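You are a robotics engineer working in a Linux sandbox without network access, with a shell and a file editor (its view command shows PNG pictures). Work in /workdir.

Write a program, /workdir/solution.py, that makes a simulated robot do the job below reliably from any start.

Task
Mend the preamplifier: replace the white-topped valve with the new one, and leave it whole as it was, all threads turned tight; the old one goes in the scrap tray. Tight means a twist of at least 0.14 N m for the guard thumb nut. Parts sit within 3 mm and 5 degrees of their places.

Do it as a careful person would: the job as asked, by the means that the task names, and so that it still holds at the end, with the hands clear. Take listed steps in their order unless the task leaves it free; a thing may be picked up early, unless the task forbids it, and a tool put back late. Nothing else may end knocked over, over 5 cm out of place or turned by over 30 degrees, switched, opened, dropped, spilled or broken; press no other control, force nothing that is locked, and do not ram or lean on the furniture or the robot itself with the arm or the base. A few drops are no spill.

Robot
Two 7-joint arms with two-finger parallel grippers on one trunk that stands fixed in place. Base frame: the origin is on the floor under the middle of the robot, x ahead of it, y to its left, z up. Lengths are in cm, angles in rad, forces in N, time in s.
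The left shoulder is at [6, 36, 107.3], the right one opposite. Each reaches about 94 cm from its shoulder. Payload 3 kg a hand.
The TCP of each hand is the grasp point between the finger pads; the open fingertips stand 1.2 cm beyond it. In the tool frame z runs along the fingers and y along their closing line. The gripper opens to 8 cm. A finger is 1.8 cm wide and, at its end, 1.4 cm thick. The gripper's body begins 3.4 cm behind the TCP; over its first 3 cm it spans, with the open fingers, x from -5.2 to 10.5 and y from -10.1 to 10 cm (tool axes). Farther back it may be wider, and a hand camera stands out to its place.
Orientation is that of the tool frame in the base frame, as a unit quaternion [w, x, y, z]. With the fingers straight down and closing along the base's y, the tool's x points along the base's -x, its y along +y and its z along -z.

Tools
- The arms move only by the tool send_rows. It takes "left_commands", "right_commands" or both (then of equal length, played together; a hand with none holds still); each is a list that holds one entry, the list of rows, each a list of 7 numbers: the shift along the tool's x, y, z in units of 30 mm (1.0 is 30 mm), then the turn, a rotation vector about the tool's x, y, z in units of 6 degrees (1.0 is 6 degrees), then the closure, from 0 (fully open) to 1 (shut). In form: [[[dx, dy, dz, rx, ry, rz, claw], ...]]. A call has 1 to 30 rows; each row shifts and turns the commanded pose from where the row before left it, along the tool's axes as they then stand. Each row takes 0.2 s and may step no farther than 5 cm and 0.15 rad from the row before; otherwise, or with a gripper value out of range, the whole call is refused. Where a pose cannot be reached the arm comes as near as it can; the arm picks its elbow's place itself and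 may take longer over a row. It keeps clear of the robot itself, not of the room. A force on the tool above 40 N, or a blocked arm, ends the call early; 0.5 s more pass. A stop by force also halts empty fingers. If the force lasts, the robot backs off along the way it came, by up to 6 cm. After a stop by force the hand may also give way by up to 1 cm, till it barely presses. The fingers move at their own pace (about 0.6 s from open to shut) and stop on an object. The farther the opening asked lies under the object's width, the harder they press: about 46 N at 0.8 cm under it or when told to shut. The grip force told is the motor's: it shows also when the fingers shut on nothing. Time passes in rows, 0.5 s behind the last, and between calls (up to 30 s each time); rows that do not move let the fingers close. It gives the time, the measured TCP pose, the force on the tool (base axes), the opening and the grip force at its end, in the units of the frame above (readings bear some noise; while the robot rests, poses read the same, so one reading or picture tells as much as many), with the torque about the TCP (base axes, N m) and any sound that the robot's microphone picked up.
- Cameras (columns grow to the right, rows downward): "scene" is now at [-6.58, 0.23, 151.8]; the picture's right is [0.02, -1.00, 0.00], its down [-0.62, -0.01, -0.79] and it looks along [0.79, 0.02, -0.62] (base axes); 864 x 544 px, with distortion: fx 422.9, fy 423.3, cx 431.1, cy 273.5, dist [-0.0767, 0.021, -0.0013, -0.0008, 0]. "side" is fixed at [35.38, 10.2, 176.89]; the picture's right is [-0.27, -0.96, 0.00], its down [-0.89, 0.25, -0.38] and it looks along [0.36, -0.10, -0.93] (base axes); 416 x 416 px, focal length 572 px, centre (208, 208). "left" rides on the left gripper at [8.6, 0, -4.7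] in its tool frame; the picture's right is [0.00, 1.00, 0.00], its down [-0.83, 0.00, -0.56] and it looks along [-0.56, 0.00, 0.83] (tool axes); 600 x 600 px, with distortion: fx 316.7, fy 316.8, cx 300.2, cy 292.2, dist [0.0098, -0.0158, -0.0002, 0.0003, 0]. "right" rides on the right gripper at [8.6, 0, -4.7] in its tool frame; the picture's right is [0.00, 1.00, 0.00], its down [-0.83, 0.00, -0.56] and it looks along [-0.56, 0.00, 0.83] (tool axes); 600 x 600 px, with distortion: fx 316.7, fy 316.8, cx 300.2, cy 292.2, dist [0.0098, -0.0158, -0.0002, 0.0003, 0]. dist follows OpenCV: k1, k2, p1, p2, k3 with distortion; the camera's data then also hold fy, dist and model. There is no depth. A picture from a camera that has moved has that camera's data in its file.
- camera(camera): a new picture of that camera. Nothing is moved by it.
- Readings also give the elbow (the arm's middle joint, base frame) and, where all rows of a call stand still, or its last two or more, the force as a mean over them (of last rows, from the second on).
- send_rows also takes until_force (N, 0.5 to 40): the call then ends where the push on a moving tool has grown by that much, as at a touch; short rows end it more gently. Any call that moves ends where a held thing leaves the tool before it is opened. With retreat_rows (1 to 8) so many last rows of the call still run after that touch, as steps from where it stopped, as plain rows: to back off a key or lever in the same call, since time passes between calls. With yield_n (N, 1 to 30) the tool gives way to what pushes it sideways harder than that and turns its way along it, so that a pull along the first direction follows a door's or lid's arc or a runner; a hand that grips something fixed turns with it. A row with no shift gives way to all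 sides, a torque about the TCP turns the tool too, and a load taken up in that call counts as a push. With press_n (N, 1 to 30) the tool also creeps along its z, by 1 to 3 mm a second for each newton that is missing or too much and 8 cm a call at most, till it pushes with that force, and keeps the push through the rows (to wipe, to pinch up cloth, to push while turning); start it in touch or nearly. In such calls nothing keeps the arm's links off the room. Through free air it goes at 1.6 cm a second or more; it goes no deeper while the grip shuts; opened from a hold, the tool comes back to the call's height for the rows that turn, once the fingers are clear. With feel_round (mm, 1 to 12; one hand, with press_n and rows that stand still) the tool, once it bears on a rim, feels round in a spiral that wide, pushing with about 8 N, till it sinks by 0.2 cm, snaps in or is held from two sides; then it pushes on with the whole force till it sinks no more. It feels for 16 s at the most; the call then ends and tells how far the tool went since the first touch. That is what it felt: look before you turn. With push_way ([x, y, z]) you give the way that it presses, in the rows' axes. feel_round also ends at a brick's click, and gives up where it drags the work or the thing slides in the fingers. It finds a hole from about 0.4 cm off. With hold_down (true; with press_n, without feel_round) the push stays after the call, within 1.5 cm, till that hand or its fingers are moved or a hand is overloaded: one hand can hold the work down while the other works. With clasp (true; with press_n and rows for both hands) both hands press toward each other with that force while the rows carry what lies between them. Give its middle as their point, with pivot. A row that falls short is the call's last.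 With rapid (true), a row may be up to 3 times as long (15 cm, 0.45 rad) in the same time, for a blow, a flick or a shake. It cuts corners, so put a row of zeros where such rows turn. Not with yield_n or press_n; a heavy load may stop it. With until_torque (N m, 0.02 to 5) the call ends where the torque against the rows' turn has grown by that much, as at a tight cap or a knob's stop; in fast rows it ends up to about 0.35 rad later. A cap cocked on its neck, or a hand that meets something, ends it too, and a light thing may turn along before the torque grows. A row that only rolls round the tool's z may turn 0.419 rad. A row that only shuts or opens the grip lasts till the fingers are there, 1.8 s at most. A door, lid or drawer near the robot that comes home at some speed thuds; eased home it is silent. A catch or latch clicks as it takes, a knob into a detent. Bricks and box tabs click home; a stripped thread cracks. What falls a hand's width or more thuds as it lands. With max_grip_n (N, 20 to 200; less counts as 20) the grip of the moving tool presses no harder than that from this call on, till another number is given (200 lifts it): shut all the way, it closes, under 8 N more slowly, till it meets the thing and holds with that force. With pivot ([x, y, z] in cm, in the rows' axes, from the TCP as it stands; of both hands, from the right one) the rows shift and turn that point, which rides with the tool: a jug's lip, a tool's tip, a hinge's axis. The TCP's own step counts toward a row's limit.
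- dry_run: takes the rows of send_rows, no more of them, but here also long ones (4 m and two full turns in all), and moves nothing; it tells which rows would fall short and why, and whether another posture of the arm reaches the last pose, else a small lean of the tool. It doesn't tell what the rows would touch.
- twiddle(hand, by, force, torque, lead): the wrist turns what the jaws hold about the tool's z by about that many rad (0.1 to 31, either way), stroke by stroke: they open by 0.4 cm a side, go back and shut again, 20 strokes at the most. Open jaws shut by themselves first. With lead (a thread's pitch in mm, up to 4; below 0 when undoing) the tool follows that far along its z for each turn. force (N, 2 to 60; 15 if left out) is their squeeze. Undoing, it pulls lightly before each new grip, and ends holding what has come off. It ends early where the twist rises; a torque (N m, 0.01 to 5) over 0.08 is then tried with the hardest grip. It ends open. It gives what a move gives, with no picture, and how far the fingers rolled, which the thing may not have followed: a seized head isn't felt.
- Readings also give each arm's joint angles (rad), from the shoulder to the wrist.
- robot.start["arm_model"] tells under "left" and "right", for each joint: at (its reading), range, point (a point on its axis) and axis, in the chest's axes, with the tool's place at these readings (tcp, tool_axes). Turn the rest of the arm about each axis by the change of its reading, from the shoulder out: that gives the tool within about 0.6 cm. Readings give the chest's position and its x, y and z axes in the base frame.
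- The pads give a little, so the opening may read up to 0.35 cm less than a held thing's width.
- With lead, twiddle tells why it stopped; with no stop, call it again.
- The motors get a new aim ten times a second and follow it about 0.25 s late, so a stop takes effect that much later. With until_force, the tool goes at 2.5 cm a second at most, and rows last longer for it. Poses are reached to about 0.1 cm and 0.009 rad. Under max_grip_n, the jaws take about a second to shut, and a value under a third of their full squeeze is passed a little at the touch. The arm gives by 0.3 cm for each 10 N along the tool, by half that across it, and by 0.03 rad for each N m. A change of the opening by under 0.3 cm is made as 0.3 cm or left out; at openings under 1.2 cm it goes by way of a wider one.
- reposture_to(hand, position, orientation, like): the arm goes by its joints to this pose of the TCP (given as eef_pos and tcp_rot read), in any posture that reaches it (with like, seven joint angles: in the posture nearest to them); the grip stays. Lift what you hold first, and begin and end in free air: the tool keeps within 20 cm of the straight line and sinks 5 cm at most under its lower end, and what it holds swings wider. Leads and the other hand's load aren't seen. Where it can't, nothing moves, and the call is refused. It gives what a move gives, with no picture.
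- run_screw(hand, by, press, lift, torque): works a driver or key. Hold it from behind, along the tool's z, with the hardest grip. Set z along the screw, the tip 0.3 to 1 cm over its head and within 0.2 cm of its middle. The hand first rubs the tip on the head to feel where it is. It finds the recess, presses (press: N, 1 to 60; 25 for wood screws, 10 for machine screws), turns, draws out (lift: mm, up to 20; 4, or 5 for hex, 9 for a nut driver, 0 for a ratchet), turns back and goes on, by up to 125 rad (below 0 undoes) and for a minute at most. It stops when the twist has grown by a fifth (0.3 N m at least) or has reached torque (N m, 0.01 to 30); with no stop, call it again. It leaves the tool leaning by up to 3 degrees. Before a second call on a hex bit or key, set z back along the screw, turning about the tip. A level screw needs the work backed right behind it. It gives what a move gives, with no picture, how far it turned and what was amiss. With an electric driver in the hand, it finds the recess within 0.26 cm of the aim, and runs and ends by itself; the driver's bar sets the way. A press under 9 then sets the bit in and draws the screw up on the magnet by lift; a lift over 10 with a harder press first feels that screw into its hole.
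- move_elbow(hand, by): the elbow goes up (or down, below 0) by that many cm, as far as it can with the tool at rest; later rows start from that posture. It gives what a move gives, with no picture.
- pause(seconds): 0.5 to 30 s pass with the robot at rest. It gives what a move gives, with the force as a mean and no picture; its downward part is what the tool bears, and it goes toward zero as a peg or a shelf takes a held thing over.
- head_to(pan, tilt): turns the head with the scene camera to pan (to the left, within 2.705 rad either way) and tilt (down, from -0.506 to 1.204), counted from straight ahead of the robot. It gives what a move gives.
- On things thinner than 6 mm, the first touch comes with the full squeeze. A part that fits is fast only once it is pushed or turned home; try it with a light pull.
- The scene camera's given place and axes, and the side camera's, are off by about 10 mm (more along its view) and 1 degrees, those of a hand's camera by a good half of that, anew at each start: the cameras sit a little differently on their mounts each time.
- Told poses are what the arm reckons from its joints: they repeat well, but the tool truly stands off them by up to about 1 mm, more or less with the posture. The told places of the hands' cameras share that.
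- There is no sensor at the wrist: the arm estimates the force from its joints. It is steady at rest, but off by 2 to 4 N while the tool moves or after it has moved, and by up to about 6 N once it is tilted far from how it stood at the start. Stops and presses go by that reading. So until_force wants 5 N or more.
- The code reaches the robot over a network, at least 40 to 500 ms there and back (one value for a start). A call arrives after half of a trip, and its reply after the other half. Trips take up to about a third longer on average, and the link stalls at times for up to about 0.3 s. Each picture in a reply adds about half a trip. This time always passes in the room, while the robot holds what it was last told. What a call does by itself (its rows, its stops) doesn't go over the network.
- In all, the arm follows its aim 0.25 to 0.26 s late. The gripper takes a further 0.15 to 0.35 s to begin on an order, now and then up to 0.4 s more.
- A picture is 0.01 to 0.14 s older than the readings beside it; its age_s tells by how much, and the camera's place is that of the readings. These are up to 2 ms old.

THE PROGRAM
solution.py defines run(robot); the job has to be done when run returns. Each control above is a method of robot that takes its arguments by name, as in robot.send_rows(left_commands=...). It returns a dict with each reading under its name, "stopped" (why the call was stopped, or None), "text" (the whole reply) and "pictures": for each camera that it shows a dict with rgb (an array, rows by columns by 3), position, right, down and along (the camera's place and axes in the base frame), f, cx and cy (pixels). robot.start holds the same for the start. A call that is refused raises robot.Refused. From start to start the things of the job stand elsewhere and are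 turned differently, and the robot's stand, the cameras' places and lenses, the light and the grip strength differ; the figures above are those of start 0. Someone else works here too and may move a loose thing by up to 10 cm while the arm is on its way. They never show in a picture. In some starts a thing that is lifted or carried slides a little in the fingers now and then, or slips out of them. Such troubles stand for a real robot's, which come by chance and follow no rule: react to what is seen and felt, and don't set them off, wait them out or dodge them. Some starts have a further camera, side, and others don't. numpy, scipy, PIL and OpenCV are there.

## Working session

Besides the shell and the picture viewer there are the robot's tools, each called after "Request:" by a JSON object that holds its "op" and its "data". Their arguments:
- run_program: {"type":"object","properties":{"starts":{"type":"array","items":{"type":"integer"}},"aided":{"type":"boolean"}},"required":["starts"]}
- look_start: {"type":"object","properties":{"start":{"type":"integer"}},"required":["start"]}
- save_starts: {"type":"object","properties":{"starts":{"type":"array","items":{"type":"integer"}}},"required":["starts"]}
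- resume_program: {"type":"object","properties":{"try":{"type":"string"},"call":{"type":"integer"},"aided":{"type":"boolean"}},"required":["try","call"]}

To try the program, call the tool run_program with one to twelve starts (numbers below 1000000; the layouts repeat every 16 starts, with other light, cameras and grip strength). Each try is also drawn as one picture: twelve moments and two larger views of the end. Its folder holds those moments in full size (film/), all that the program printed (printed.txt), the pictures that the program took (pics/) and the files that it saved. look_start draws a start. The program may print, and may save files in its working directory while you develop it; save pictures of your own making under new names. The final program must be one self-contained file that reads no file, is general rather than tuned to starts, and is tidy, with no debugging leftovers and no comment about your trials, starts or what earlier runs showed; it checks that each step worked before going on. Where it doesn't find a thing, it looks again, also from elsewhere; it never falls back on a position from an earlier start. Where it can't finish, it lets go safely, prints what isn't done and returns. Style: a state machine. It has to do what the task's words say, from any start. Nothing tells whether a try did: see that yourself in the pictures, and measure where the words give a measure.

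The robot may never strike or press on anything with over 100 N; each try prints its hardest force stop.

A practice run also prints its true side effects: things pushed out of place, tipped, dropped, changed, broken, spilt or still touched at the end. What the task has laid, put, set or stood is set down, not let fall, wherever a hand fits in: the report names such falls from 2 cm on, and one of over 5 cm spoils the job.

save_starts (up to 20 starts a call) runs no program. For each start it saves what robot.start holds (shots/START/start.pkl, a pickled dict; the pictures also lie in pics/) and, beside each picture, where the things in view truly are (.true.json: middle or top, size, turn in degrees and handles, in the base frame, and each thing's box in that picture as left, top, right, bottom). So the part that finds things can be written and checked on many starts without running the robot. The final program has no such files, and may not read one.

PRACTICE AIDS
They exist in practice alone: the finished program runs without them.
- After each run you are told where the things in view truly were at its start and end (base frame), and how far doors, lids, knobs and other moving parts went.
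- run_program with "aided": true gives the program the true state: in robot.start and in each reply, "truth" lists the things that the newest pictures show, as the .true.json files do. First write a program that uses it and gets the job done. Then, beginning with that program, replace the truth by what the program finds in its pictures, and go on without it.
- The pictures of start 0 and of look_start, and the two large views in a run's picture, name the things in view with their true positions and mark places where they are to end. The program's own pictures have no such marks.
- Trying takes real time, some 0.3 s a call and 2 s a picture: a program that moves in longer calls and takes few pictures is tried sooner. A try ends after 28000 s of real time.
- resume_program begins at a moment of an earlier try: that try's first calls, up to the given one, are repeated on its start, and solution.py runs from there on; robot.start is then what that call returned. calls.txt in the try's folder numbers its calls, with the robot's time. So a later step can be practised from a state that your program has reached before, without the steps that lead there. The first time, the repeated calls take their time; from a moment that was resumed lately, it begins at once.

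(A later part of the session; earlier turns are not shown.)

```bash
cd /workdir; cat src/40_room.py
```

```text
# ---------------------------------------------------------------- the bench and the free air above it

ROOMY = 2.2


def thin_out(P, size):
    """One point for each occupied cell, and how many fell in it."""
    _, cell, counts = np.unique(np.floor(P / size).astype(int) @ (1, 2000, 4000000), return_inverse=True, return_counts=True)
    return np.column_stack([np.bincount(cell, P[:, k]) for k in range(3)]) / counts[:, None], counts


def without_specks(P, link=2.0, least=25):
    """The points that belong to a cluster of some size."""
    pairs = KDTree(P).query_pairs(link, output_type="ndarray")
    cluster = connected_components(coo_matrix((np.ones(len(pairs)), pairs.T), (len(P),) * 2), directed=False)[1]
    return P[np.bincount(cluster)[cluster] >= least]


def extent(values):
    """Where values that lie densely begin and end; short dense runs don't count."""
    cell = (np.floor(values) - np.floor(values.min())).astype(int)
    counts = np.bincount(cell)
    dense = np.flatnonzero(binary_opening(counts > 0.45 * np.percentile(counts, 80), np.ones(7)))
    if not len(dense):
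        raise Trouble("the bench is not in sight")
    return [np.median(values[cell == k]) for k in dense[[0, -1]]]


def gaps(groups, poses, P):
    """For each pose, the least distance from the points to each group of shapes there (6 at the most)."""
    least = np.full((len(groups), len(poses)), 6.0)
    corners = [carry(T, skin(shapes, 9))[..., None].astype(np.float32) for shapes, T in groups]
    bounds = [(Q.min(0) - 3, Q.max(0) + 3) for Q in corners]
    P = P.astype(np.float32)
    for first in range(0, len(poses) if len(P) else 0, 40):
        T = poses[first:first + 40].astype(np.float32)
        near = P[((P > T[:, :3, 3].min(0) - 30) & (P < T[:, :3, 3].max(0) + 30)).all(1)]
        local = T[:, :3, :3].swapaxes(1, 2) @ (near.T - T[:, :3, 3:])
        for row, body, (lo, hi) in zip(least, groups, bounds):
            which, point = np.nonzero(((local > lo) & (local < hi)).all(1))
            np.minimum.at(row, first + which, distance([body], local[which, :, point]))
    return least


class Room:
    """What stands where: the bench, the job's parts, and everything else as a cloud of points."""

    def __init__(self, arms, parts):
        self.arms, self.parts = arms, parts
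        self.height, self.corners, self.wood, self.clutter = 0.0, None, np.zeros((0, 3)), np.zeros((0, 3))
        self.whim, self.dice = 0.0, np.random.default_rng(0)

    def load(self, arm):
        return next((part for part in self.parts if part.parent is arm), None)

    def burden(self, arm):
        """The shapes of the hand's load and their pose in the hand, or None."""
        part = self.load(arm)
        return part and (part.kind.shapes, part.local)

    def bodies(self, but=()):
        """The parts that are known to stand somewhere."""
        return [part.body for part in self.parts if part.known and part.parent not in self.arms and part not in but]

    def chart(self, pairs, views, height=None):
        """Learns the bench and what stands on it from stereo pairs; the views weed out points in thin air."""
        P, counts = thin_out(np.vstack([stereo(*pair) for pair in pairs]), 1.0)
        P = P[(counts > 2) & (P[:, 2] > 45) & (P[:, 2] < 130)]
        if len(P) < 500:
            raise Trouble("the bench is not in sight")
        if height is None:
            levels = np.arange(45, 115, 0.25)
            height = levels[np.argmax([(np.abs(P[:, 2] - z) < 0.6).sum() for z in levels])]
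        flat = thin_out(P[np.abs(P[:, 2] - height) < 1.0] * (1, 1, 0), 1.0)[0] + height * EZ
        front = extent(flat[:, 0])[0]
        right, left = extent(flat[flat[:, 0] < front + 14, 1])
        self.height, self.corners = height, np.array([(front, right), (np.percentile(flat[:, 0], 99), left)])
        self.wood = flat[self.inset(flat) > 0]
        for arm in self.arms:
            arm.elbow_room = max(abs(arm.shoulder[1]) + 9, (arm.side * self.corners[:, 1]).max() - 9.5)
        P = P[P[:, 2] > height + 1.6]
        P = P[distance(self.bodies(), P) > 2.0]
        for view in views:
            view.sort_colours(self.wood, self.bodies())
            bare = view.tint("wood", P, lambda image: cv2.erode(image, np.ones((7, 7), np.uint8))) > 0.8
            P = P[~(view.shows(P) & bare)]
        self.clutter = without_specks(P) if len(P) else P

    def inset(self, P):
        """How far inside the bench's edges the points lie."""
        return np.minimum(P[..., :2] - self.corners[0], self.corners[1] - P[..., :2]).min(-1)

    def places(self, step, margin=0.0):
        return lattice(*[np.arange(lo + margin, hi - margin, step) for lo, hi in self.corners.T], [self.height])

    def vacant(self, places):
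        """Which of the places have nothing tall standing on them."""
        tall = self.clutter[np.abs(self.clutter[:, 2] - self.height - 7.5) < 2.5]
        return KDTree(tall[:, :2]).query_ball_point(places[:, :2], 2.0, return_length=True) < 5

    def ledges(self, but):
        """Places on the flat tops of the parts."""
        tops = [carry(T, lattice(*[np.arange(lo + 0.25, hi, 0.5) for lo, hi in zip(s.lo[:2], s.hi)], [s.hi[2]]))
                for shapes, T in self.bodies(but) for s in shapes if isinstance(s, Box) and T[2, 2] > 0.9]
        return np.vstack([np.zeros((0, 3)), *tops])

    def obstacles(self, arm, spare=()):
        skins = [carry(part.pose, part.kind.skin) for part in self.parts
                 if part.placed and part.parent is not arm and part not in spare]
        hands = [carry(other.pose, np.vstack([HAND_SKIN, skin(finger_shapes(other.gap), 1.0)]))
                 for other in self.arms if other is not arm and other not in spare]
        return np.vstack([self.clutter, *skins, *hands])

    def clearance(self, arm, poses, gap, load=None, spare=()):
        """How far the hand, its fingers and its load (shapes, pose in the hand) keep from everything, at each pose."""
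        groups = [(HAND, np.eye(4)), (finger_shapes(gap), np.eye(4))] + ([load] if load else [])
        least = gaps(groups, poses, self.obstacles(arm, spare))
        for row, (shapes, T) in zip(least, groups):
            P = poses[:, :3, :3] @ carry(T, skin(shapes, 3)).T + poses[:, :3, 3:]
            row[:] = np.minimum(row, np.minimum(P[:, 2] - self.height, arm.side_room - arm.side * P[:, 1]).min(1))
        return least

    def forearm_room(self, arm, forearms):
        P = self.obstacles(arm, self.arms)
        near = KDTree(P).query(forearms, distance_upper_bound=12)[0] if len(P) else np.inf
        return np.minimum(near, forearms[..., 2] - self.height).min(1) - 7.0

    def ease(self, arm, poses, gap, lift, spare=(), joint_room=0.45):
        """Rates poses that the hand comes down to from `lift` above: up to 3 where all is roomy, -inf where it can't.

        `whim` blurs the ratings, so that a step that keeps failing is tried in other ways.
        """
        poses, rating = np.array(poses), np.full(len(poses), -np.inf)
        near = np.flatnonzero(np.linalg.norm(poses[:, :3, 3] - 21 * poses[:, :3, 2] - arm.shoulder, axis=1) < 81)
        free = np.full((2, len(near)), 6.0)
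        for up in np.linspace(0, lift, 3 if lift else 1):
            free = np.minimum(free, self.clearance(arm, raised(poses[near], up), gap, spare=spare))
            good = (free[0] > 0.4) & (free[1] > 0.05)
            near, free = near[good], free[:, good]
        if len(near):
            room, forearms = arm.reach(poses[near], lift)
            merit = 1.5 * np.minimum(free[0] / 2.5, 1) + 0.5 * np.minimum(free[1], 1) + np.minimum(room / joint_room, 1)
            rating[near] = np.where((room > 0.13) & (self.forearm_room(arm, forearms) > 0.5), merit, -np.inf)
        return rating + self.whim * self.dice.uniform(-1, 1, len(rating))

    def escape(self, arm, T):
        """The small shifts that lead from a tight pose to where there is room, beginning with the pose itself."""
        steps, poses = unit(lattice((0, -1, 1), (0, -1, 1), (0, 1))), [T]
        for _ in range(9):
            trials = pose(steps) @ poses[-1]
            free = np.minimum(self.clearance(arm, trials, arm.gap, self.burden(arm)), ROOMY + 0.3)
            best = (free.min(0) + 0.3 * free.sum(0) + 0.1 * steps[:, 2]).argmax()
            if free[:, 0].min() > ROOMY or best == 0:
                break
            poses.append(trials[best])
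        return poses

    def wriggle(self, arm):
        """Small shifts and turns that give the hand and the joints more room."""
        dice, load = np.random.default_rng(0), self.burden(arm)
        poses, q = [arm.pose], arm.reading("joint angles")
        for _ in range(14):
            trials = poses[-1] @ twist(dice.uniform(-1, 1, (150, 6)) * np.repeat((1.0, 0.06), 3) * np.sign(np.arange(150))[:, None])
            postures, room, forearms = arm.chain.step(np.tile(q, (150, 1)), trials)
            free = np.minimum(self.clearance(arm, trials, arm.gap, load), 4)
            merit = (free.min(0) + 0.3 * free.sum(0) + 12 * np.minimum(room, 0.5) + 0.1 * trials[:, 2, 3]
                     + np.minimum(self.forearm_room(arm, forearms), 3) + np.minimum(arm.elbow_room - 3 - arm.side * forearms[:, 0, 1], 0))
            best = np.where((free >= np.minimum(free[:, :1], 1.0)).all(0), merit, -np.inf).argmax()
            poses, q = [*poses, trials[best]], postures[best]
        return poses[1:]


class Trip:
    """The ways from where a hand is to a goal. Each is given by its via points and the full turns that it adds."""

    def __init__(self, room, arm, goal):
        self.room, self.arm, self.load = room, arm, room.burden(arm)
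        (*self.way_out, self.start), (*self.way_in, self.goal) = (room.escape(arm, T) for T in (arm.pose, goal))
        self.ends = room.clearance(arm, np.array([self.start, self.goal]), arm.gap, self.load)

    def detours(self):
        a, b, spin = self.start[:3, 3], self.goal[:3, 3], swing(self.start, self.goal)[1]
        least, most = self.arm.chain.spin_range(self.arm.reading("joint angles"))
        laps = [n for n in (-1, 0, 1) if least - 1.2 < spin + 2 * np.pi * n < most + 1.2]
        vias = [[]]
        for up, back in itertools.product((0, 3, 7, 12, 18, 26), (0, -6, 5, 12, 22)):
            c, d = (np.r_[p[:2] + back * unit(self.arm.shoulder[:2] - p[:2]), min(max(a[2], b[2]) + up, 126)] for p in (a, b))
            vias += [[(c, 0), (d, 1)], [(c, 0), (c, 1), (d, 1)], [(c, 0), (d, 0), (d, 1)], [((c + d) / 2, 0.5)]]
            if back > 0:
                vias.append([(a + 4 * EZ, 0), (c, 0), (d, 1), (b + 4 * EZ, 1)])
        return list(itertools.product(vias, laps))

    def legs(self, way):
        return path(self.start, self.goal, *way)

    def cost(self, way):
        """The length of a way. With a load, each step counts by how far that could fall, and how near the bench's edge."""
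        poses = np.concatenate([self.start[None], *self.legs(way)])
        if not self.load:
            return len(poses)
        part = self.room.load(self.arm)
        P = poses[:, :3, :3] @ carry(part.local, part.kind.skin.mean(0)) + poses[:, :3, 3]
        steps = np.linalg.norm(np.diff(poses[:, :3] * (10, 10, 10, 1), axis=0), axis=(1, 2)) + 0.3
        height, inset = np.abs(P[:, 2] - self.room.height), self.room.inset(P)
        risk = 0.03 + (height / (25 if part.kind is VALVE else 34)) ** 4 + np.exp(-inset / (1.5 + height / 5)) + np.maximum(1 - inset / 4, 0)
        return steps @ (risk[1:] + risk[:-1])

    def margin(self, way):
        """The least room along a way. Next to a tight end, as much as there is at that end counts as plenty."""
        legs = self.legs(way)
        free = self.room.clearance(self.arm, np.concatenate(legs), self.arm.gap, self.load)
        for end, leg in zip(self.ends.T, (free[:, :len(legs[0])], free[:, -len(legs[-1]):])):
            leg[leg >= end[:, None] - 0.25] = np.inf
        return free.min()

    def poses(self, way):
        return [*self.way_out, self.start, *np.concatenate(self.legs(way)), *self.way_in[::-1]][1:]

    def suits_arm(self, way):
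        _, room, forearms, _ = self.arm.trace(self.poses(way), self.arm.reading("joint angles"))
        least = np.where(np.arange(len(room)) < 8, np.clip(room[0] - 0.02, 0, 0.07), 0.07)
        return (room >= least).all() and self.room.forearm_room(self.arm, forearms).min() > 0

    def improve(self, way, wanted):
        """Adds, moves and merges via points for as long as that lowers the cost and keeps the wanted room."""
        dice, (via, laps), cost = self.room.dice, way, self.cost(way)
        for scatter in np.geomspace(6, 1, 400):
            points = np.array([np.r_[p, share] for p, share in [(self.start[:3, 3], 0), *via, (self.goal[:3, 3], 1)]])
            first = dice.integers(len(via) + 1)
            last = min(first + dice.choice((1, 2, 2, 3)), len(via) + 1)
            near = first + 1 if last - first == 2 and dice.uniform() < 0.7 else dice.uniform(first, last)
            new = [np.interp(near, range(len(points)), column) for column in points.T] + dice.normal(0, scatter, 4) * (0.7, 0.7, 1, 0.03)
            trial = [*via[:first], (new[:3], np.clip(new[3], *points[[first, last], 3])), *via[last - 1:]], laps
            if self.cost(trial) < 0.995 * cost and self.margin(trial) >= wanted and self.suits_arm(trial):
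                via, cost = trial[0], self.cost(trial)
        return via, laps

    def plan(self):
        """The poses of the best way on which the arm stays clear of things and of its joints' ends, or None."""
        ways, margins = sorted(self.detours(), key=self.cost), {}
        for wanted, (k, way) in itertools.product((ROOMY, 1.0), enumerate(ways)):
            if k not in margins:
                margins[k] = self.margin(way)
            if margins[k] >= wanted:
                if self.suits_arm(way):
                    return self.poses(self.improve(way, min(margins[k], ROOMY)) if self.load else way)
                margins[k] = -np.inf
        return None
```

```bash
cd /workdir; sed -n 1,300p src/50_skills.py
```

```text
# ---------------------------------------------------------------- looking, taking and putting


class Grip(NamedTuple):
    """A way to hold a part: the hand's pose in the part's frame, and the width between the fingers.

    The fingers come down `slack` wider than that, and off that pose by `askew` where room is scarce.
    A grip that turns a part over tells as `rest` how it sets the part down.
    """
    pose: np.ndarray
    width: float
    cost: float = 0.0
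    slack: float = 1.8
    askew: np.ndarray = np.eye(4)
    rest: np.ndarray = None

    @property
    def opening(self):
        return self.width + self.slack

    @property
    def approach(self):
        return self.pose @ self.askew


class Pinch:
    """A family of grips on a part as it rests: the pads meet between two points, with the hand at one of the yaws.

    A row of numbers picks one: the yaw, the share of the way between the points, the hand's lean and roll, where the
    part sits across and along the pads, and by what angle and distance the fingers come down askew.
    """

    def __init__(self, kind, width, a, b, yaws, roll=0, skew=7):
        self.kind, self.width, self.ends, self.yaws = kind, width, np.array([a, b], float), yaws
        self.low, self.high = np.array([(0, 0, -45, -roll, -0.5, 0.1, -skew, -0.4), (0, 1, 80, roll, 0.5, 0.85, skew, 0.4)])
        self.samples = self.grips(np.array([(yaw, share, lean, 0, 0, 0.4, 0, 0) for yaw in yaws[::1 + len(yaws) // 12]
                                            for share, lean in ((0.5, 0), (0.15, 30), (0.85, 30))]))

    def grips(self, rows):
        yaw, share, lean, roll, across, short, skew, aside = rows.T
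        upright = pose(self.ends[0] + np.outer(share, self.ends[1] - self.ends[0])) @ turn(EZ, yaw)
        hands = upright @ turn(EX, roll) @ turn(EY, lean) @ DOWN @ pose(np.outer(across, EX) - np.outer(short, EZ))
        lowest = lambda P: (hands[:, 2, :3] @ P.T).min(1) + hands[:, 2, 3]
        hands[:, 2, 3] += np.maximum(0, 0.15 - lowest(skin(finger_shapes(self.width), 9)))
        steep = lowest(HAND_SKIN) < 0.5
        rests = turn(EZ, yaw) @ turn(EY, np.clip(lean, -15, 45) - lean) @ turn(EZ, -yaw) @ self.kind.rest
        costs = np.abs(rows[:, 1:] - (0.5, 0, 0, 0, 0.3, 0, 0)) @ (0.2, 0.004, 0.01, 0.8, 0.6, 0.03, 0.6) + 0.5 * steep
        return [Grip(T, self.width, cost, 0.8, askew, rest if tipped else None) for T, cost, askew, rest, tipped
                in zip(inv(self.kind.rest) @ hands, costs, turn(EZ, skew) @ pose(np.outer(aside, EY)), rests, steep)]


class Socket(NamedTuple):
    """How a part goes home: the depth that it sinks, and how it is turned (degrees) for each try."""
    depth: float
    turns: tuple = (0, 0, 0)


class Seat(NamedTuple):
    """A place on `base` that may catch a falling part, and the play that it has there (cm, degrees)."""
    base: Part
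    local: np.ndarray
    play: tuple = (0.1, 0.1, 0.15, 0, 0, 0)

    @property
    def pose(self):
        return self.base.pose @ self.local


class Replan(Trouble):
    """Things have changed, and the step has to be thought out anew."""


def from_above(height, width, yaws=range(0, 360, 15), cost=0.0):
    return [Grip(shift(z=height) @ turn(EZ, yaw) @ DOWN, width, cost) for yaw in yaws]


def all_round(T, step=15):
    return [T @ turn(EZ, yaw) for yaw in range(0, 360, step)]


class Worker:
    """The two arms at the bench, with what they can do to any part."""

    def __init__(self, robot, parts):
        readings = dict(robot.start)
        self.arms = [Arm(robot, name, readings) for name in ("left", "right")]
        self.room = Room(self.arms, parts)
        self.grips, self.way_out = {}, None

    def other(self, arm):
        return self.arms[1 - self.arms.index(arm)]

    def nearest_arm(self, p):
        return min(self.arms, key=lambda arm: np.linalg.norm(arm.shoulder - p))

    def riders(self, part):
        return [rider for rider in self.room.parts if rider.parent is part]

    # ------------------------------------------------------------ moving about

    def travel(self, arm, goal, alone=True):
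        """Takes the hand to a pose through free air; with `alone`, the other hand makes room first."""
        if alone and apart(self.other(arm).pose, self.other(arm).home)[0] > 3:
            self.go_home(self.other(arm))
        if self.room.clearance(arm, goal[None], arm.gap, self.room.burden(arm)).min() < -0.2:
            raise Trouble(f"the {arm.name} hand has no room where it is to go")
        poses = Trip(self.room, arm, goal).plan()
        if poses is None and (goal is arm.home or self.room.load(arm)):
            arm.play(self.room.wriggle(arm), until_force=2 * TOUCH)
            poses = Trip(self.room, arm, goal).plan()
        if poses is None and goal is not arm.home:
            self.go_home(arm)
            poses = Trip(self.room, arm, goal).plan()
        if poses is None:
            raise Trouble(f"the {arm.name} arm has no free way")
        arm.follow(poses)
        far, angle = apart(arm.pose, goal)
        if far > 1.0 or angle > 3:
            raise Trouble(f"the {arm.name} arm fell short by {far:.1f} cm and {angle:.0f} degrees")

    def go_home(self, arm):
        self.travel(arm, arm.home, alone=False)
        if not self.room.load(arm) and np.abs(arm.reading("joint angles") - arm.home_joints).max() > 0.5:
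            x, y, z, w = Rotation.from_matrix(arm.home[:3, :3]).as_quat()
            arm.call("reposture_to", hand=arm.name, position=arm.home[:3, 3].tolist(), orientation=[w, x, y, z],
                     like=arm.home_joints.tolist())

    def back_out(self):
        """Leaves a tight place by the way the hand came in."""
        if self.way_out:
            (arm, place), self.way_out = self.way_out, None
            arm.move(pose(place, arm.pose[:3, :3]), cm=1.0)

    # ------------------------------------------------------------ looking

    def look(self, arm):
        """Takes a picture; it also shows how the hand's load sits in the fingers."""
        view = arm.picture()
        view.masks.append(self.other(arm).body)
        self.check_hold(arm, view)
        view.masks += [part.body for part in self.room.parts if part.parent in self.arms]
        view.sort_colours(self.room.wood, self.room.bodies())
        return view

    def gaze(self, arm, target, yaw, far=24.0, tilt=0.0, roll=0.0):
        """Looks at a point with the hand at about that yaw and tilt. Gives the view, or None if no pose will do."""
        outward, poses, costs = turn(EZ, heading(target - arm.shoulder)), [], []
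        for more, farther, aside in itertools.product((0, 12, 24, 36), (0, 4, 9), (0, -20, 20)):
            lean = outward @ turn(EY, -tilt - more) @ turn(EX, roll) @ inv(outward)
            poses.append(pose(target) @ lean @ turn(EZ, yaw + aside) @ DOWN @ pose(-carry(MOUNT, (0, 0, far + farther))))
            costs.append(more / 40 + farther / 15 + abs(aside) / 40)
        rating = self.room.ease(arm, poses, arm.gap, 0, [self.other(arm)]) - costs
        clear = self.room.clearance(arm, np.array(poses), arm.gap, self.room.burden(arm), [self.other(arm)])
        rating[clear.min(0) < 1.5] = -np.inf
        if rating.max() == -np.inf:
            return None
        self.travel(arm, poses[rating.argmax()])
        return self.look(arm)

    def vantage(self, arm, part):
        """A pose a short straight move away from which the camera sees enough of a part past the fingers and their load."""
        T, load = arm.pose, self.room.burden(arm)
        moves = carry(turn(EZ, heading((T @ MOUNT)[:3, 2])), lattice((0, -2, -4, -7, -10, 3), (0, -5, 5), (0, 3, -1)))
        poses = pose(moves) @ T
        P = (carry(part.pose, part.kind.skin[::3]) - poses[:, None, :3, 3]) @ T[:3, :3]
        Q = carry(inv(MOUNT), P)
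        covered = hidden([(PALM + finger_shapes(arm.gap), np.eye(4)), load], MOUNT[:3, 3], P)
        share = ((np.abs(Q[..., :2]) < 0.85 * Q[..., 2:]).all(-1) & ~covered).mean(1)
        free = np.min([self.room.clearance(arm, pose(u * moves) @ T, arm.gap, load) for u in (0.3, 0.65, 1)], (0, 1))
        _, room, forearms = arm.chain.step(np.tile(arm.reading("joint angles"), (len(poses), 1)), poses)
        margins = np.array([free - 1.5, room - 0.1, self.room.forearm_room(arm, forearms), arm.elbow_room - arm.side * forearms[:, 0, 1]])
        brink = np.maximum(0, 5 - self.room.inset(self.room.load(arm).middle + moves))
        rating = np.minimum(share, 0.6) - 0.012 * np.linalg.norm(moves, axis=1) - 0.015 * brink
        return poses[np.where((margins >= np.minimum(margins[:, :1], 0)).all(0), rating, -np.inf).argmax()]

    def measure(self, views, part, spread=0.4, riders=(), rise=0.0):
        """Fits a standing part to the views. Gives its pose and how much of its outline the views bear out.

        `rise` allows for the camera's height being off, which would throw a close view out sideways.
        """
        group = [part, *riders]
        move, support = fit(views, [member.body for member in group], pose(part.middle),
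                            (spread, spread, rise, 0, 0, 0 if part.kind.round else 8 * spread), self.room.bodies(group))
        return raised(move @ part.pose, -move[2, 3]), support

    def confirm(self, views, part, wanted=False):
        """Whether a part is still where it was; None if the views can't tell."""
        riders = self.riders(part)
        alike = resemblance(views, part.kind, part.pose, self.room.bodies([part, *riders]), [rider.body for rider in riders])
        if alike is None and not wanted:
            return None
        T, support = self.measure(views, part, riders=riders)
        close = np.linalg.norm(views[0].eye[:3, 3] - part.middle) < 17
        if support * max(0.8 if alike is None else alike, 0.6 if close else 0.25) ** 0.5 > 0.3:
            part.pose = T
            return True
        return None if not wanted and alike > 0.35 else False

    def seek(self, views, part, radius=None, least=0.47):
        """Searches the views for a part, within `radius` of where it was or wherever the bench is free.

        One that has fallen may lie on another part, have toppled or be propped up on something.
        """
        places, riders = self.room.places(0.5), self.riders(part)
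        if part.dropped:
            places = np.vstack([places, self.room.ledges([part])])
        places = places[np.linalg.norm((places - part.middle)[:, :2], axis=1) < radius if radius else self.room.vacant(places)]
        others, carried = self.room.bodies([part, *riders]), [(rider.kind.shapes, rider.local) for rider in riders]
        find = lambda kind: (kind, *search(views, kind, places, others, carried, 12 if part.dropped and not kind.propped else 7))
        finds = list(map(find, part.kinds if part.dropped else [part.kind]))
        if part.dropped and radius and max(rating for *_, rating in finds) < 0.62:
            finds += map(find, PROPPED.get(part.kinds[0], ()))
        kind, T, rating = max(finds, key=lambda found: found[2])
        part.lost = rating < least
        if not part.lost:
            part.kind, part.pose = kind, T @ kind.nearest_likeness(T, part.local)
        return not part.lost

    def review(self, arm, wanted=None, view=None):
        """Brings all that a picture shows close by up to date."""
        view, moved = view or self.look(arm), []
        for part in self.room.parts:
            near = part.parent is None and part.known and np.linalg.norm(part.middle - view.eye[:3, 3]) < 35
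            if near or part is wanted:
                before = part.middle
                if self.confirm([view], part, part is wanted) is False:
                    part.lost = part.dropped or not self.seek([view], part, 14)
                if part.lost or np.linalg.norm(part.middle - before) > 1.0:
                    moved.append(part.name)
        if moved:
            raise Replan(f"not where it was: the {', the '.join(moved)}")
        return view

    def take_stock(self, centre, views=()):
        """Looks the bench over till every loose part is accounted for, or all the ways to look are used up."""
        loose, views = [part for part in self.room.parts if part.parent is None], list(views)
        for yaw, least in ((0, 0.47), (50, 0.44), (-50, 0.38)):
            for dy in (22, -22) if yaw or not views else ():
                lost = [part.middle for part in loose if part.lost and part.placed]
                target = centre + (0, dy, 0) if not (yaw and lost) else lost[0] * (1, 1, 0) + (0, dy / 4, self.room.height)
                arm = self.nearest_arm(target + (0, dy / 2, 0))
                views.append(self.gaze(arm, target, yaw * arm.side, 32, 10))
            views = [view for view in views if view]
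            for part in loose:
                if views and not part.lost and self.confirm(views, part) is False:
                    part.lost = True
            for part in loose:
                if views and part.lost and part.placed:
                    part.dropped |= bool(yaw) and part.kinds[0] in (*TUMBLED, *PROPPED)
                    self.seek(views, part, 18, least)
                if views and part.lost and (yaw or not part.placed):
                    self.seek(views, part, None, least)
            if not any(part.lost for part in loose):
                break

    def look_closely(self, target):
        arm = self.nearest_arm(target)
        return list(filter(None, [self.gaze(arm, target, yaw * arm.side, 21) for yaw in (0, -70)]))

    def rate_seat(self, views, part, seat):
        """How well the views bear out that a part sits in a seat, and its pose there."""
        T = seat.pose @ part.kind.nearest_likeness(seat.pose, part.pose)
        middle, play = T @ pose(part.kind.skin.mean(0)), np.array(seat.play)
        move, support = fit(views, [(part.kind.shapes, T)], middle, play, self.room.bodies())
        strayed = (np.abs((inv(middle) @ move @ middle)[:3, 3]) > 2 * play[:3] + 0.1).any()
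        return 0.0 if strayed else support - 0.04 * np.count_nonzero(play[3:]), move @ T

    def look_below(self, part, seats):
        """Looks where a part fell, and first at the seats nearby that may have caught it. Gives the views."""
        off = lambda seat: np.linalg.norm((seat.pose[:3, 3] - part.middle)[:2])
        seats, views = sorted((seat for seat in seats if off(seat) < 10), key=off), []
        if seats:
            views = self.look_closely(carry(seats[0].pose, part.kind.middle))
        if views:
            rating, T, seat = max(((*self.rate_seat(views, part, seat), seat) for seat in seats), key=lambda found: found[0])
            if rating > 0.55:
                part.attach(seat.base, T)
                return views
        return views + self.look_closely(part.middle)

    def need(self, *parts):
        missing = [part.base.name for part in parts if not part.known]
        if missing:
            raise Trouble(f"not to be found: the {', the '.join(missing)}")

    def drop(self, part):
        """Notes that a part has fallen, to somewhere below where it was."""
        spot, part.kind = part.middle, part.kinds[0]
        rest = part.kind.rest
        part.attach(None, pose((spot - carry(rest, part.kind.middle)) * (1, 1, 0) + self.room.height * EZ) @ rest)
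        part.lost = part.dropped = True

    def check_hold(self, arm, view=None):
        """Makes sure that the hand still has its load and, with a view, measures how that sits in the fingers."""
        part = self.room.load(arm)
        if part is None:
            return
        if arm.gap < self.grips[part].width - 0.7:
            self.drop(part)
            raise Replan(f"the {part.name} slipped out of the fingers")
```

```bash
cd /workdir; sed -n 301,600p src/50_skills.py
```

```text
        if view is not None:
            part.local = pose(self.slide(arm, part, view)) @ part.local
            part.pull = arm.down

    def slide(self, arm, part, view):
        """How far a load has slid along the finger pads. It goes the way it is pulled now, or was when last seen."""
        axes, best = frame((0, 0, 0), np.cross(EY, arm.down), EY, arm.down), (0.25, np.zeros(3))
        ways = [arm.down] + [part.pull] * (between(arm.down, part.pull) > 20)
        for guess in [np.zeros(3), *(far * way for way in ways for far in (0.7, 1.4, 2.1))]:
            about = arm.pose @ pose(guess) @ axes
            move, support = fit([view], [(part.kind.shapes, arm.pose @ pose(guess) @ part.local)], about,
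                                (0.1, 0.1, 0.3, 1.5, 1.5, 1.5), self.room.bodies())
            slid = (inv(arm.pose @ axes) @ move @ about)[:3, 3]
            best = max(best, (support - 0.12 * guess.any(), slid), key=lambda option: option[0])
        return carry(axes, best[1] * (np.abs(best[1]) > (0.35, np.inf, 0.22)))

    def holds(self, part, grips):
        """Whether a part is in a hand by one of the grips."""
        return part.parent in self.arms and any(self.grips[part] is grip for grip in grips)

    def has_slid(self, part):
        """How far a held part is from where it was gripped."""
        return np.linalg.norm((part.local @ self.grips[part].pose)[:3, 3])

    # ------------------------------------------------------------ taking

    def rate(self, arm, part, poses, grips, lift, joint_room=0.45):
        """How easily the arm gets at the part with each grip (rows), were it at each of the poses (columns)."""
        rating = np.full((len(grips), len(poses)), -np.inf)
        for opening in {grip.opening for grip in grips}:
            rows = [k for k, grip in enumerate(grips) if grip.opening == opening]
            hands = np.concatenate([np.array(poses) @ grips[k].approach for k in rows])
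            rating[rows] = self.room.ease(arm, hands, opening, lift, [part, self.other(arm)], joint_room).reshape(len(rows), -1)
        return rating

    def suit(self, part, poses, ways):
        """How easily a part could be taken in the best of the ways (an arm and its grips), were it at each of the poses."""
        return np.max([self.rate(arm, part, poses, [grip], 4)[0] - grip.cost for arm, grips in ways for grip in grips], 0)

    def choose(self, part, grips, goals=(), arms=None, lifts=(4, 4), joint_room=0.45):
        """The best arm and grip to take a part with, such that it can be put at one of the goals; or None."""
        self.need(part)
        best = -np.inf, None
        for arm in arms or self.arms:
            taking = self.rate(arm, part, [part.pose], grips, lifts[0], joint_room)[:, 0]
            usable = [grip for grip, rating in zip(grips, taking) if rating > -np.inf]
            taking = taking[taking > -np.inf]
            putting = self.rate(arm, part, goals, usable, lifts[1]).max(1) if len(goals) else taking
            for grip, a, b in zip(usable, taking, putting):
                effort = grip.cost + 0.002 * sum(apart(arm.pose, part.pose @ grip.pose)) + 0.1 * self.arms.index(arm)
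                best = max(best, (min(a, b) + 0.3 * max(a, b) - effort, (arm, grip)), key=lambda option: option[0])
        return best[1]

    def roomiest(self, arm, part, pinches):
        """Searches the families for the grips that keep farthest from what lies round a part."""
        dice, grips = self.room.dice, []
        for pinch in pinches:
            tried = dice.uniform(pinch.low, pinch.high, (1600, 8))
            tried[:, 0] = dice.choice(pinch.yaws, 1600)
            for scatter in (0.1, 0.05, 0.02, 0.0):
                found = pinch.grips(tried)
                hands, costs = part.pose @ np.array([grip.approach for grip in found]), np.array([grip.cost for grip in found])
                free = lambda poses: self.room.clearance(arm, poses, found[0].opening, spare=[part, *self.arms])
                hand, fingers = np.minimum(free(hands), free(raised(hands, 3)))
                hand = np.minimum(hand, gaps([(HAND, np.eye(4))], hands, carry(part.pose, part.kind.skin))[0] + 0.2)
                merit = np.minimum(np.minimum(hand - 0.4, fingers), 0.4) + 0.05 * np.minimum(hand, 2.5) - 0.15 * costs
                best = np.argsort(-merit)[:300]
                room, forearms = arm.reach(hands[best], 3)
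                best = best[np.argsort(-merit[best] + (room < 0.15) + (self.room.forearm_room(arm, forearms) < 0.5))[:30]]
                change = dice.normal(0, scatter, (300, 8)) * (pinch.high - pinch.low)
                tried = np.repeat(tried[best], 10, 0)
                tried[:, 1:] = np.clip(tried + change, pinch.low, pinch.high)[:, 1:]
            grips += [found[k] for k in best if hand[k] > 0.4]
        return grips + [grip._replace(cost=grip.cost - 0.5, slack=1.8, askew=np.eye(4)) for grip in grips]

    def reach_for(self, arm, part, grip, lift=4):
        """Brings the open fingers round a part. Where they come near the bench, they feel for it and keep just off it."""
        arm.jaws(grip.opening)
        self.travel(arm, raised(part.pose @ grip.approach, lift))
        view = self.review(arm, part.base)
        if part.parent:
            T, support = self.measure([view], part, 0.15)
            if support > 0.25:
                part.pose = T
        arm.settle(raised(part.pose @ grip.approach, lift))
        self.way_out = arm, arm.pose[:3, 3]
        arm.creep(part.pose @ grip.approach)
        views = [self.look(arm)] + ([view] if grip.slack > 1 else [])
        T, support = self.measure(views, part, 0.12 if grip.slack > 1 else 0.3, rise=0.1)
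        if support < 0.2:
            self.drop(part)
            raise Trouble(f"the {part.name} is not between the fingers")
        part.pose = T
        hand = part.pose @ grip.pose if grip.slack > 1 else arm.pose
        if carry(hand, skin(finger_shapes(grip.opening), 9))[:, 2].min() < self.room.height + 0.3:
            arm.feel(raised(hand, -0.2), 0.1)
            hand = raised(hand, max(0, arm.pose[2, 3] + 0.2 - hand[2, 3]))
            arm.move(hand)
        arm.settle(hand)

    def close_on(self, arm, part, grip):
        """Shuts the fingers, which square the part up between them."""
        arm.jaws(0)
        if abs(arm.gap - grip.width) > 0.45:
            gap = arm.gap
            arm.jaws(grip.opening)
            raise Trouble(f"the fingers shut to {gap:.1f} cm, which is not the {part.name}")
        off = inv(arm.pose) @ part.pose @ grip.pose
        part.attach(arm, arm.pose @ twist(np.r_[off[:3, 3] * (1, 0, 1), rotvec(off) * EY]) @ inv(grip.pose))
        self.grips[part], part.kind, part.pull = grip, part.kind.level, arm.down

    def lift(self, arm, height):
        """Draws the load straight up, gently at first."""
        start, self.way_out = arm.pose, (arm, arm.pose[:3, 3] + height * EZ)
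        arm.move(raised(start, min(height, 2.4)), cm=0.3)
        self.way_out = None
        if height > 2.4:
            arm.move(raised(start, height), cm=1.0)
        self.look(arm)

    def take(self, part, grips, goals=(), arms=None, lifts=(4, 4)):
        """Gets a part into a hand, unless it is there. Gives the arm, or None if no grip will do."""
        if part.parent in self.arms:
            return part.parent
        choice = self.choose(part, grips, goals, arms, lifts)
        if choice is None:
            return None
        arm, grip = choice
        self.reach_for(arm, part, grip, min(lifts[0], 5))
        self.close_on(arm, part, grip)
        self.lift(arm, lifts[0])
        return arm

    # ------------------------------------------------------------ putting

    def best_goal(self, part, goals, lift, costs=0.0, joint_room=0.45):
        arm, hands = part.parent, np.array(goals) @ inv(part.local)
        turning = np.array([apart(arm.pose, hand)[1] for hand in hands])
        rating = self.room.ease(arm, hands, self.grips[part].opening, lift, [self.other(arm)], joint_room) - costs - 0.002 * turning
        return goals[rating.argmax()] if rating.max() > -np.inf else None

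    def let_go(self, part, parent, T, lift):
        arm = part.parent
        arm.jaws(self.grips[part].opening)
        part.attach(parent, T)
        self.way_out = arm, arm.pose[:3, 3] + lift * EZ
        self.back_out()

    def free_place(self, part, rest, keep_from, merit):
        """The best pose at which to set a held part down on the bench, or None."""
        arm, places = part.parent, self.room.places(2.0, 2.5)
        places = places[np.linalg.norm(places - arm.shoulder, axis=1) < 88]
        goals = np.concatenate([pose(places) @ turn(EZ, yaw) @ rest for yaw in range(0, 360, 30)])
        free = gaps([(part.kind.shapes, np.eye(4))], goals, self.room.obstacles(arm, self.arms))[0]
        corners = goals[:, None, :3, :3] @ skin(part.kind.shapes, 20)[..., None]
        inset = self.room.inset(corners[..., 0] + goals[:, None, :3, 3]).min(1)
        costs = (0.015 * np.linalg.norm(goals[:, :3, 3] - part.middle, axis=1) - np.minimum(free, 4) / 2 - np.minimum(inset, 4.5) / 3
                 + sum(np.maximum(0, room - np.linalg.norm((goals[:, :3, 3] - p)[:, :2], axis=1)) / 3 for p, room in keep_from))
        order = [k for k in np.argsort(costs) if free[k] > 1.0 and inset[k] > 0.8]
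        for first in range(0, len(order), 400):
            some = order[first:first + 400]
            goal = self.best_goal(part, raised(goals[some], 0.15), 4, costs[some] - (merit(goals[some]) if merit else 0))
            if goal is not None:
                return raised(goal, -0.15)
        return None

    def park(self, part, keep_from=(), merit=None):
        """Sets a held part down on a free place of the bench.

        `keep_from` lists points with the room that they need, and `merit` rates poses for what is to come.
        """
        arm, rest = part.parent, self.grips[part].rest
        goal = None if rest is None else self.free_place(part, resting(rest, part.kind.skin), keep_from, None)
        turned = goal is not None
        if not turned:
            goal = self.free_place(part, part.kind.rest, keep_from, merit)
        if goal is None:
            raise Trouble(f"there is no room to set the {part.name} down")
        self.travel(arm, raised(goal @ inv(part.local), 4))
        view = self.review(arm)
        under = np.vstack([part.kind.border(goal), carry(goal, part.kind.skin) * (1, 1, 0) + self.room.height * EZ])
        under = under[view.shows(under, self.room.bodies())]
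        if len(under) > 10 and view.tint("wood", under, lambda image: cv2.dilate(image, np.ones((13, 13)))).mean() < 0.8:
            raise Trouble(f"the place for the {part.name} is not free")
        self.way_out = arm, arm.pose[:3, 3]
        arm.creep(raised(goal @ inv(part.local), 0.7))
        self.set_down(part, goal)
        self.let_go(part, None, pose((part.pose[:3, 3] - goal[:3, 3]) * (1, 1, 0)) @ goal, 4)
        if turned:
            self.drop(part)

    def set_down(self, part, goal):
        arm = part.parent
        for _ in range(3):
            touched = arm.feel(raised(goal @ inv(part.local), -0.6), 0.15)
            self.check_hold(arm)
            if not touched or part.pose[2, 3] - goal[2, 3] < 0.3:
                return
            self.look(arm)
        raise Trouble(f"the {part.name} does not come down to its place")

    def line_up(self, part, base, local, height):
        """Looks at `base` afresh and holds a part at a height over its place there."""
        arm = part.parent
        hand = lambda: base.pose @ local @ inv(part.local)
        self.travel(arm, raised(hand(), height + 1.6))
        arm.settle(self.vantage(arm, base), 0.5)
        T, support = self.measure([self.review(arm, base)], base, 0.1)
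        if support > 0.3:
            base.pose = T
        arm.settle(raised(hand(), height + 1.6), 0.5)
        self.way_out = arm, arm.pose[:3, 3]
        arm.settle(raised(hand(), height), 0.06)

    def sink(self, part, goal, within):
        """Lowers a held part; where it lands on a rim, it feels round for the way in. Tells whether it went down."""
        arm = part.parent
        height = lambda: part.pose[2, 3] - goal[2, 3]
        for _ in range(4):
            before = height()
            arm.feel(raised(arm.pose, -height() - 0.5))
            for step in (lambda: arm.press(8, 5), lambda: self.look(arm), lambda: arm.press(9, 2, feel_round=4)):
                self.check_hold(arm)
                if height() < within:
                    return True
                step()
            self.check_hold(arm)
            if height() < within or height() > before - 0.25:
                break
        return height() < within

    def feel_in(self, part, base, local, socket):
        """Lowers a held part into its place on `base`, and gives its pose there."""
        self.need(base)
        for yaw in socket.turns:
            self.line_up(part, base, local @ turn(EZ, yaw), socket.depth + 0.4)
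            if self.sink(part, base.pose @ local, min(socket.depth / 2, 0.5)):
                return base.pose @ local
            self.back_out()
        raise Trouble(f"the {part.name} does not go into its place")

    def snap_home(self, part, forces):
        """Pushes a held part straight down till its push fit takes."""
        arm = part.parent
        for force in forces:
            arm.press(force, 8)
            if "snap" in arm.readings["text"]:
                return
        raise Trouble(f"the {part.name} does not snap home")

    def plan_drag(self, arm, part, grips, bearings):
        """How to bear on a part and where to draw it, such that one of the grips gains room: (rating, bearing, move)."""
        spare, shares = [part, *self.arms], np.linspace(0, 1, 5)
        rating = self.rate(arm, part, [part.pose], bearings, 2)[:, 0] - [bearing.cost for bearing in bearings]
        bearings = [bearings[k] for k in np.argsort(-rating)[:40] if rating[k] > -np.inf]
        if not bearings:
            return -np.inf, None, None
        moves = np.vstack([circle((0, 0, 0), far, far / 3.5)[0] for far in (2, 3.5, 5)])
        things = self.room.obstacles(arm, spare)
        free = [gaps([(part.kind.shapes, np.eye(4))], pose(u * moves) @ part.pose, things)[0] for u in shares]
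        inset = self.room.inset(carry(part.pose, part.kind.skin) + np.vstack([moves, 0 * EX])[:, None]).min(1)
        room = [self.room.clearance(arm, pose(moves) @ part.pose @ grip.pose, grip.opening, spare=spare) for grip in grips]
        room = np.minimum(np.array(room), 1.2).sum(1)
        gain = (room.max(0) + room.mean(0)) / 3 + np.minimum(inset[:-1], 3) / 8 - 0.03 * np.linalg.norm(moves, axis=1)
        gain[(np.min(free, 0) < np.minimum(free[0], 0.4) - 0.15) | (inset[:-1] < min(1, inset[-1]))] = -np.inf
        rating = np.min([self.rate(arm, part, pose(u * moves) @ part.pose, bearings, 2) for u in shares[::2]], 0) / 2 + 2 * gain
        rating -= [[bearing.cost] for bearing in bearings]
        row, column = np.unravel_index(rating.argmax(), rating.shape)
        return rating.max(), bearings[row], moves[column]

    def drag(self, part, grips, bearings):
        """Bears on a hemmed-in part with the fingertips and draws it to where one of the grips has room."""
        rating, bearing, move, arm = max(((*self.plan_drag(arm, part, grips, bearings), arm) for arm in self.arms),
                                         key=lambda plan: plan[0])
        if rating == -np.inf:
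            raise Trouble(f"the {part.name} can't be reached")
        hand = lambda height: raised(part.pose @ bearing.pose, height)
        arm.jaws(bearing.opening)
        self.travel(arm, hand(2))
        self.review(arm, part)
        arm.settle(hand(2))
        self.way_out = arm, arm.pose[:3, 3]
        arm.creep(hand(0.5))
        arm.feel(hand(-0.9), 0.1)
        arm.press(7, 3)
        height = arm.pose[2, 3]
        for _ in range(5):
            if arm.pose[2, 3] > height - 0.4:
                arm.press(7, 5, move / 5)
        part.pose, part.lost = pose(move) @ part.pose, True
        self.way_out = arm, np.r_[arm.pose[:2, 3], height + 2]
        self.back_out()
        arm.jaws(5)
```

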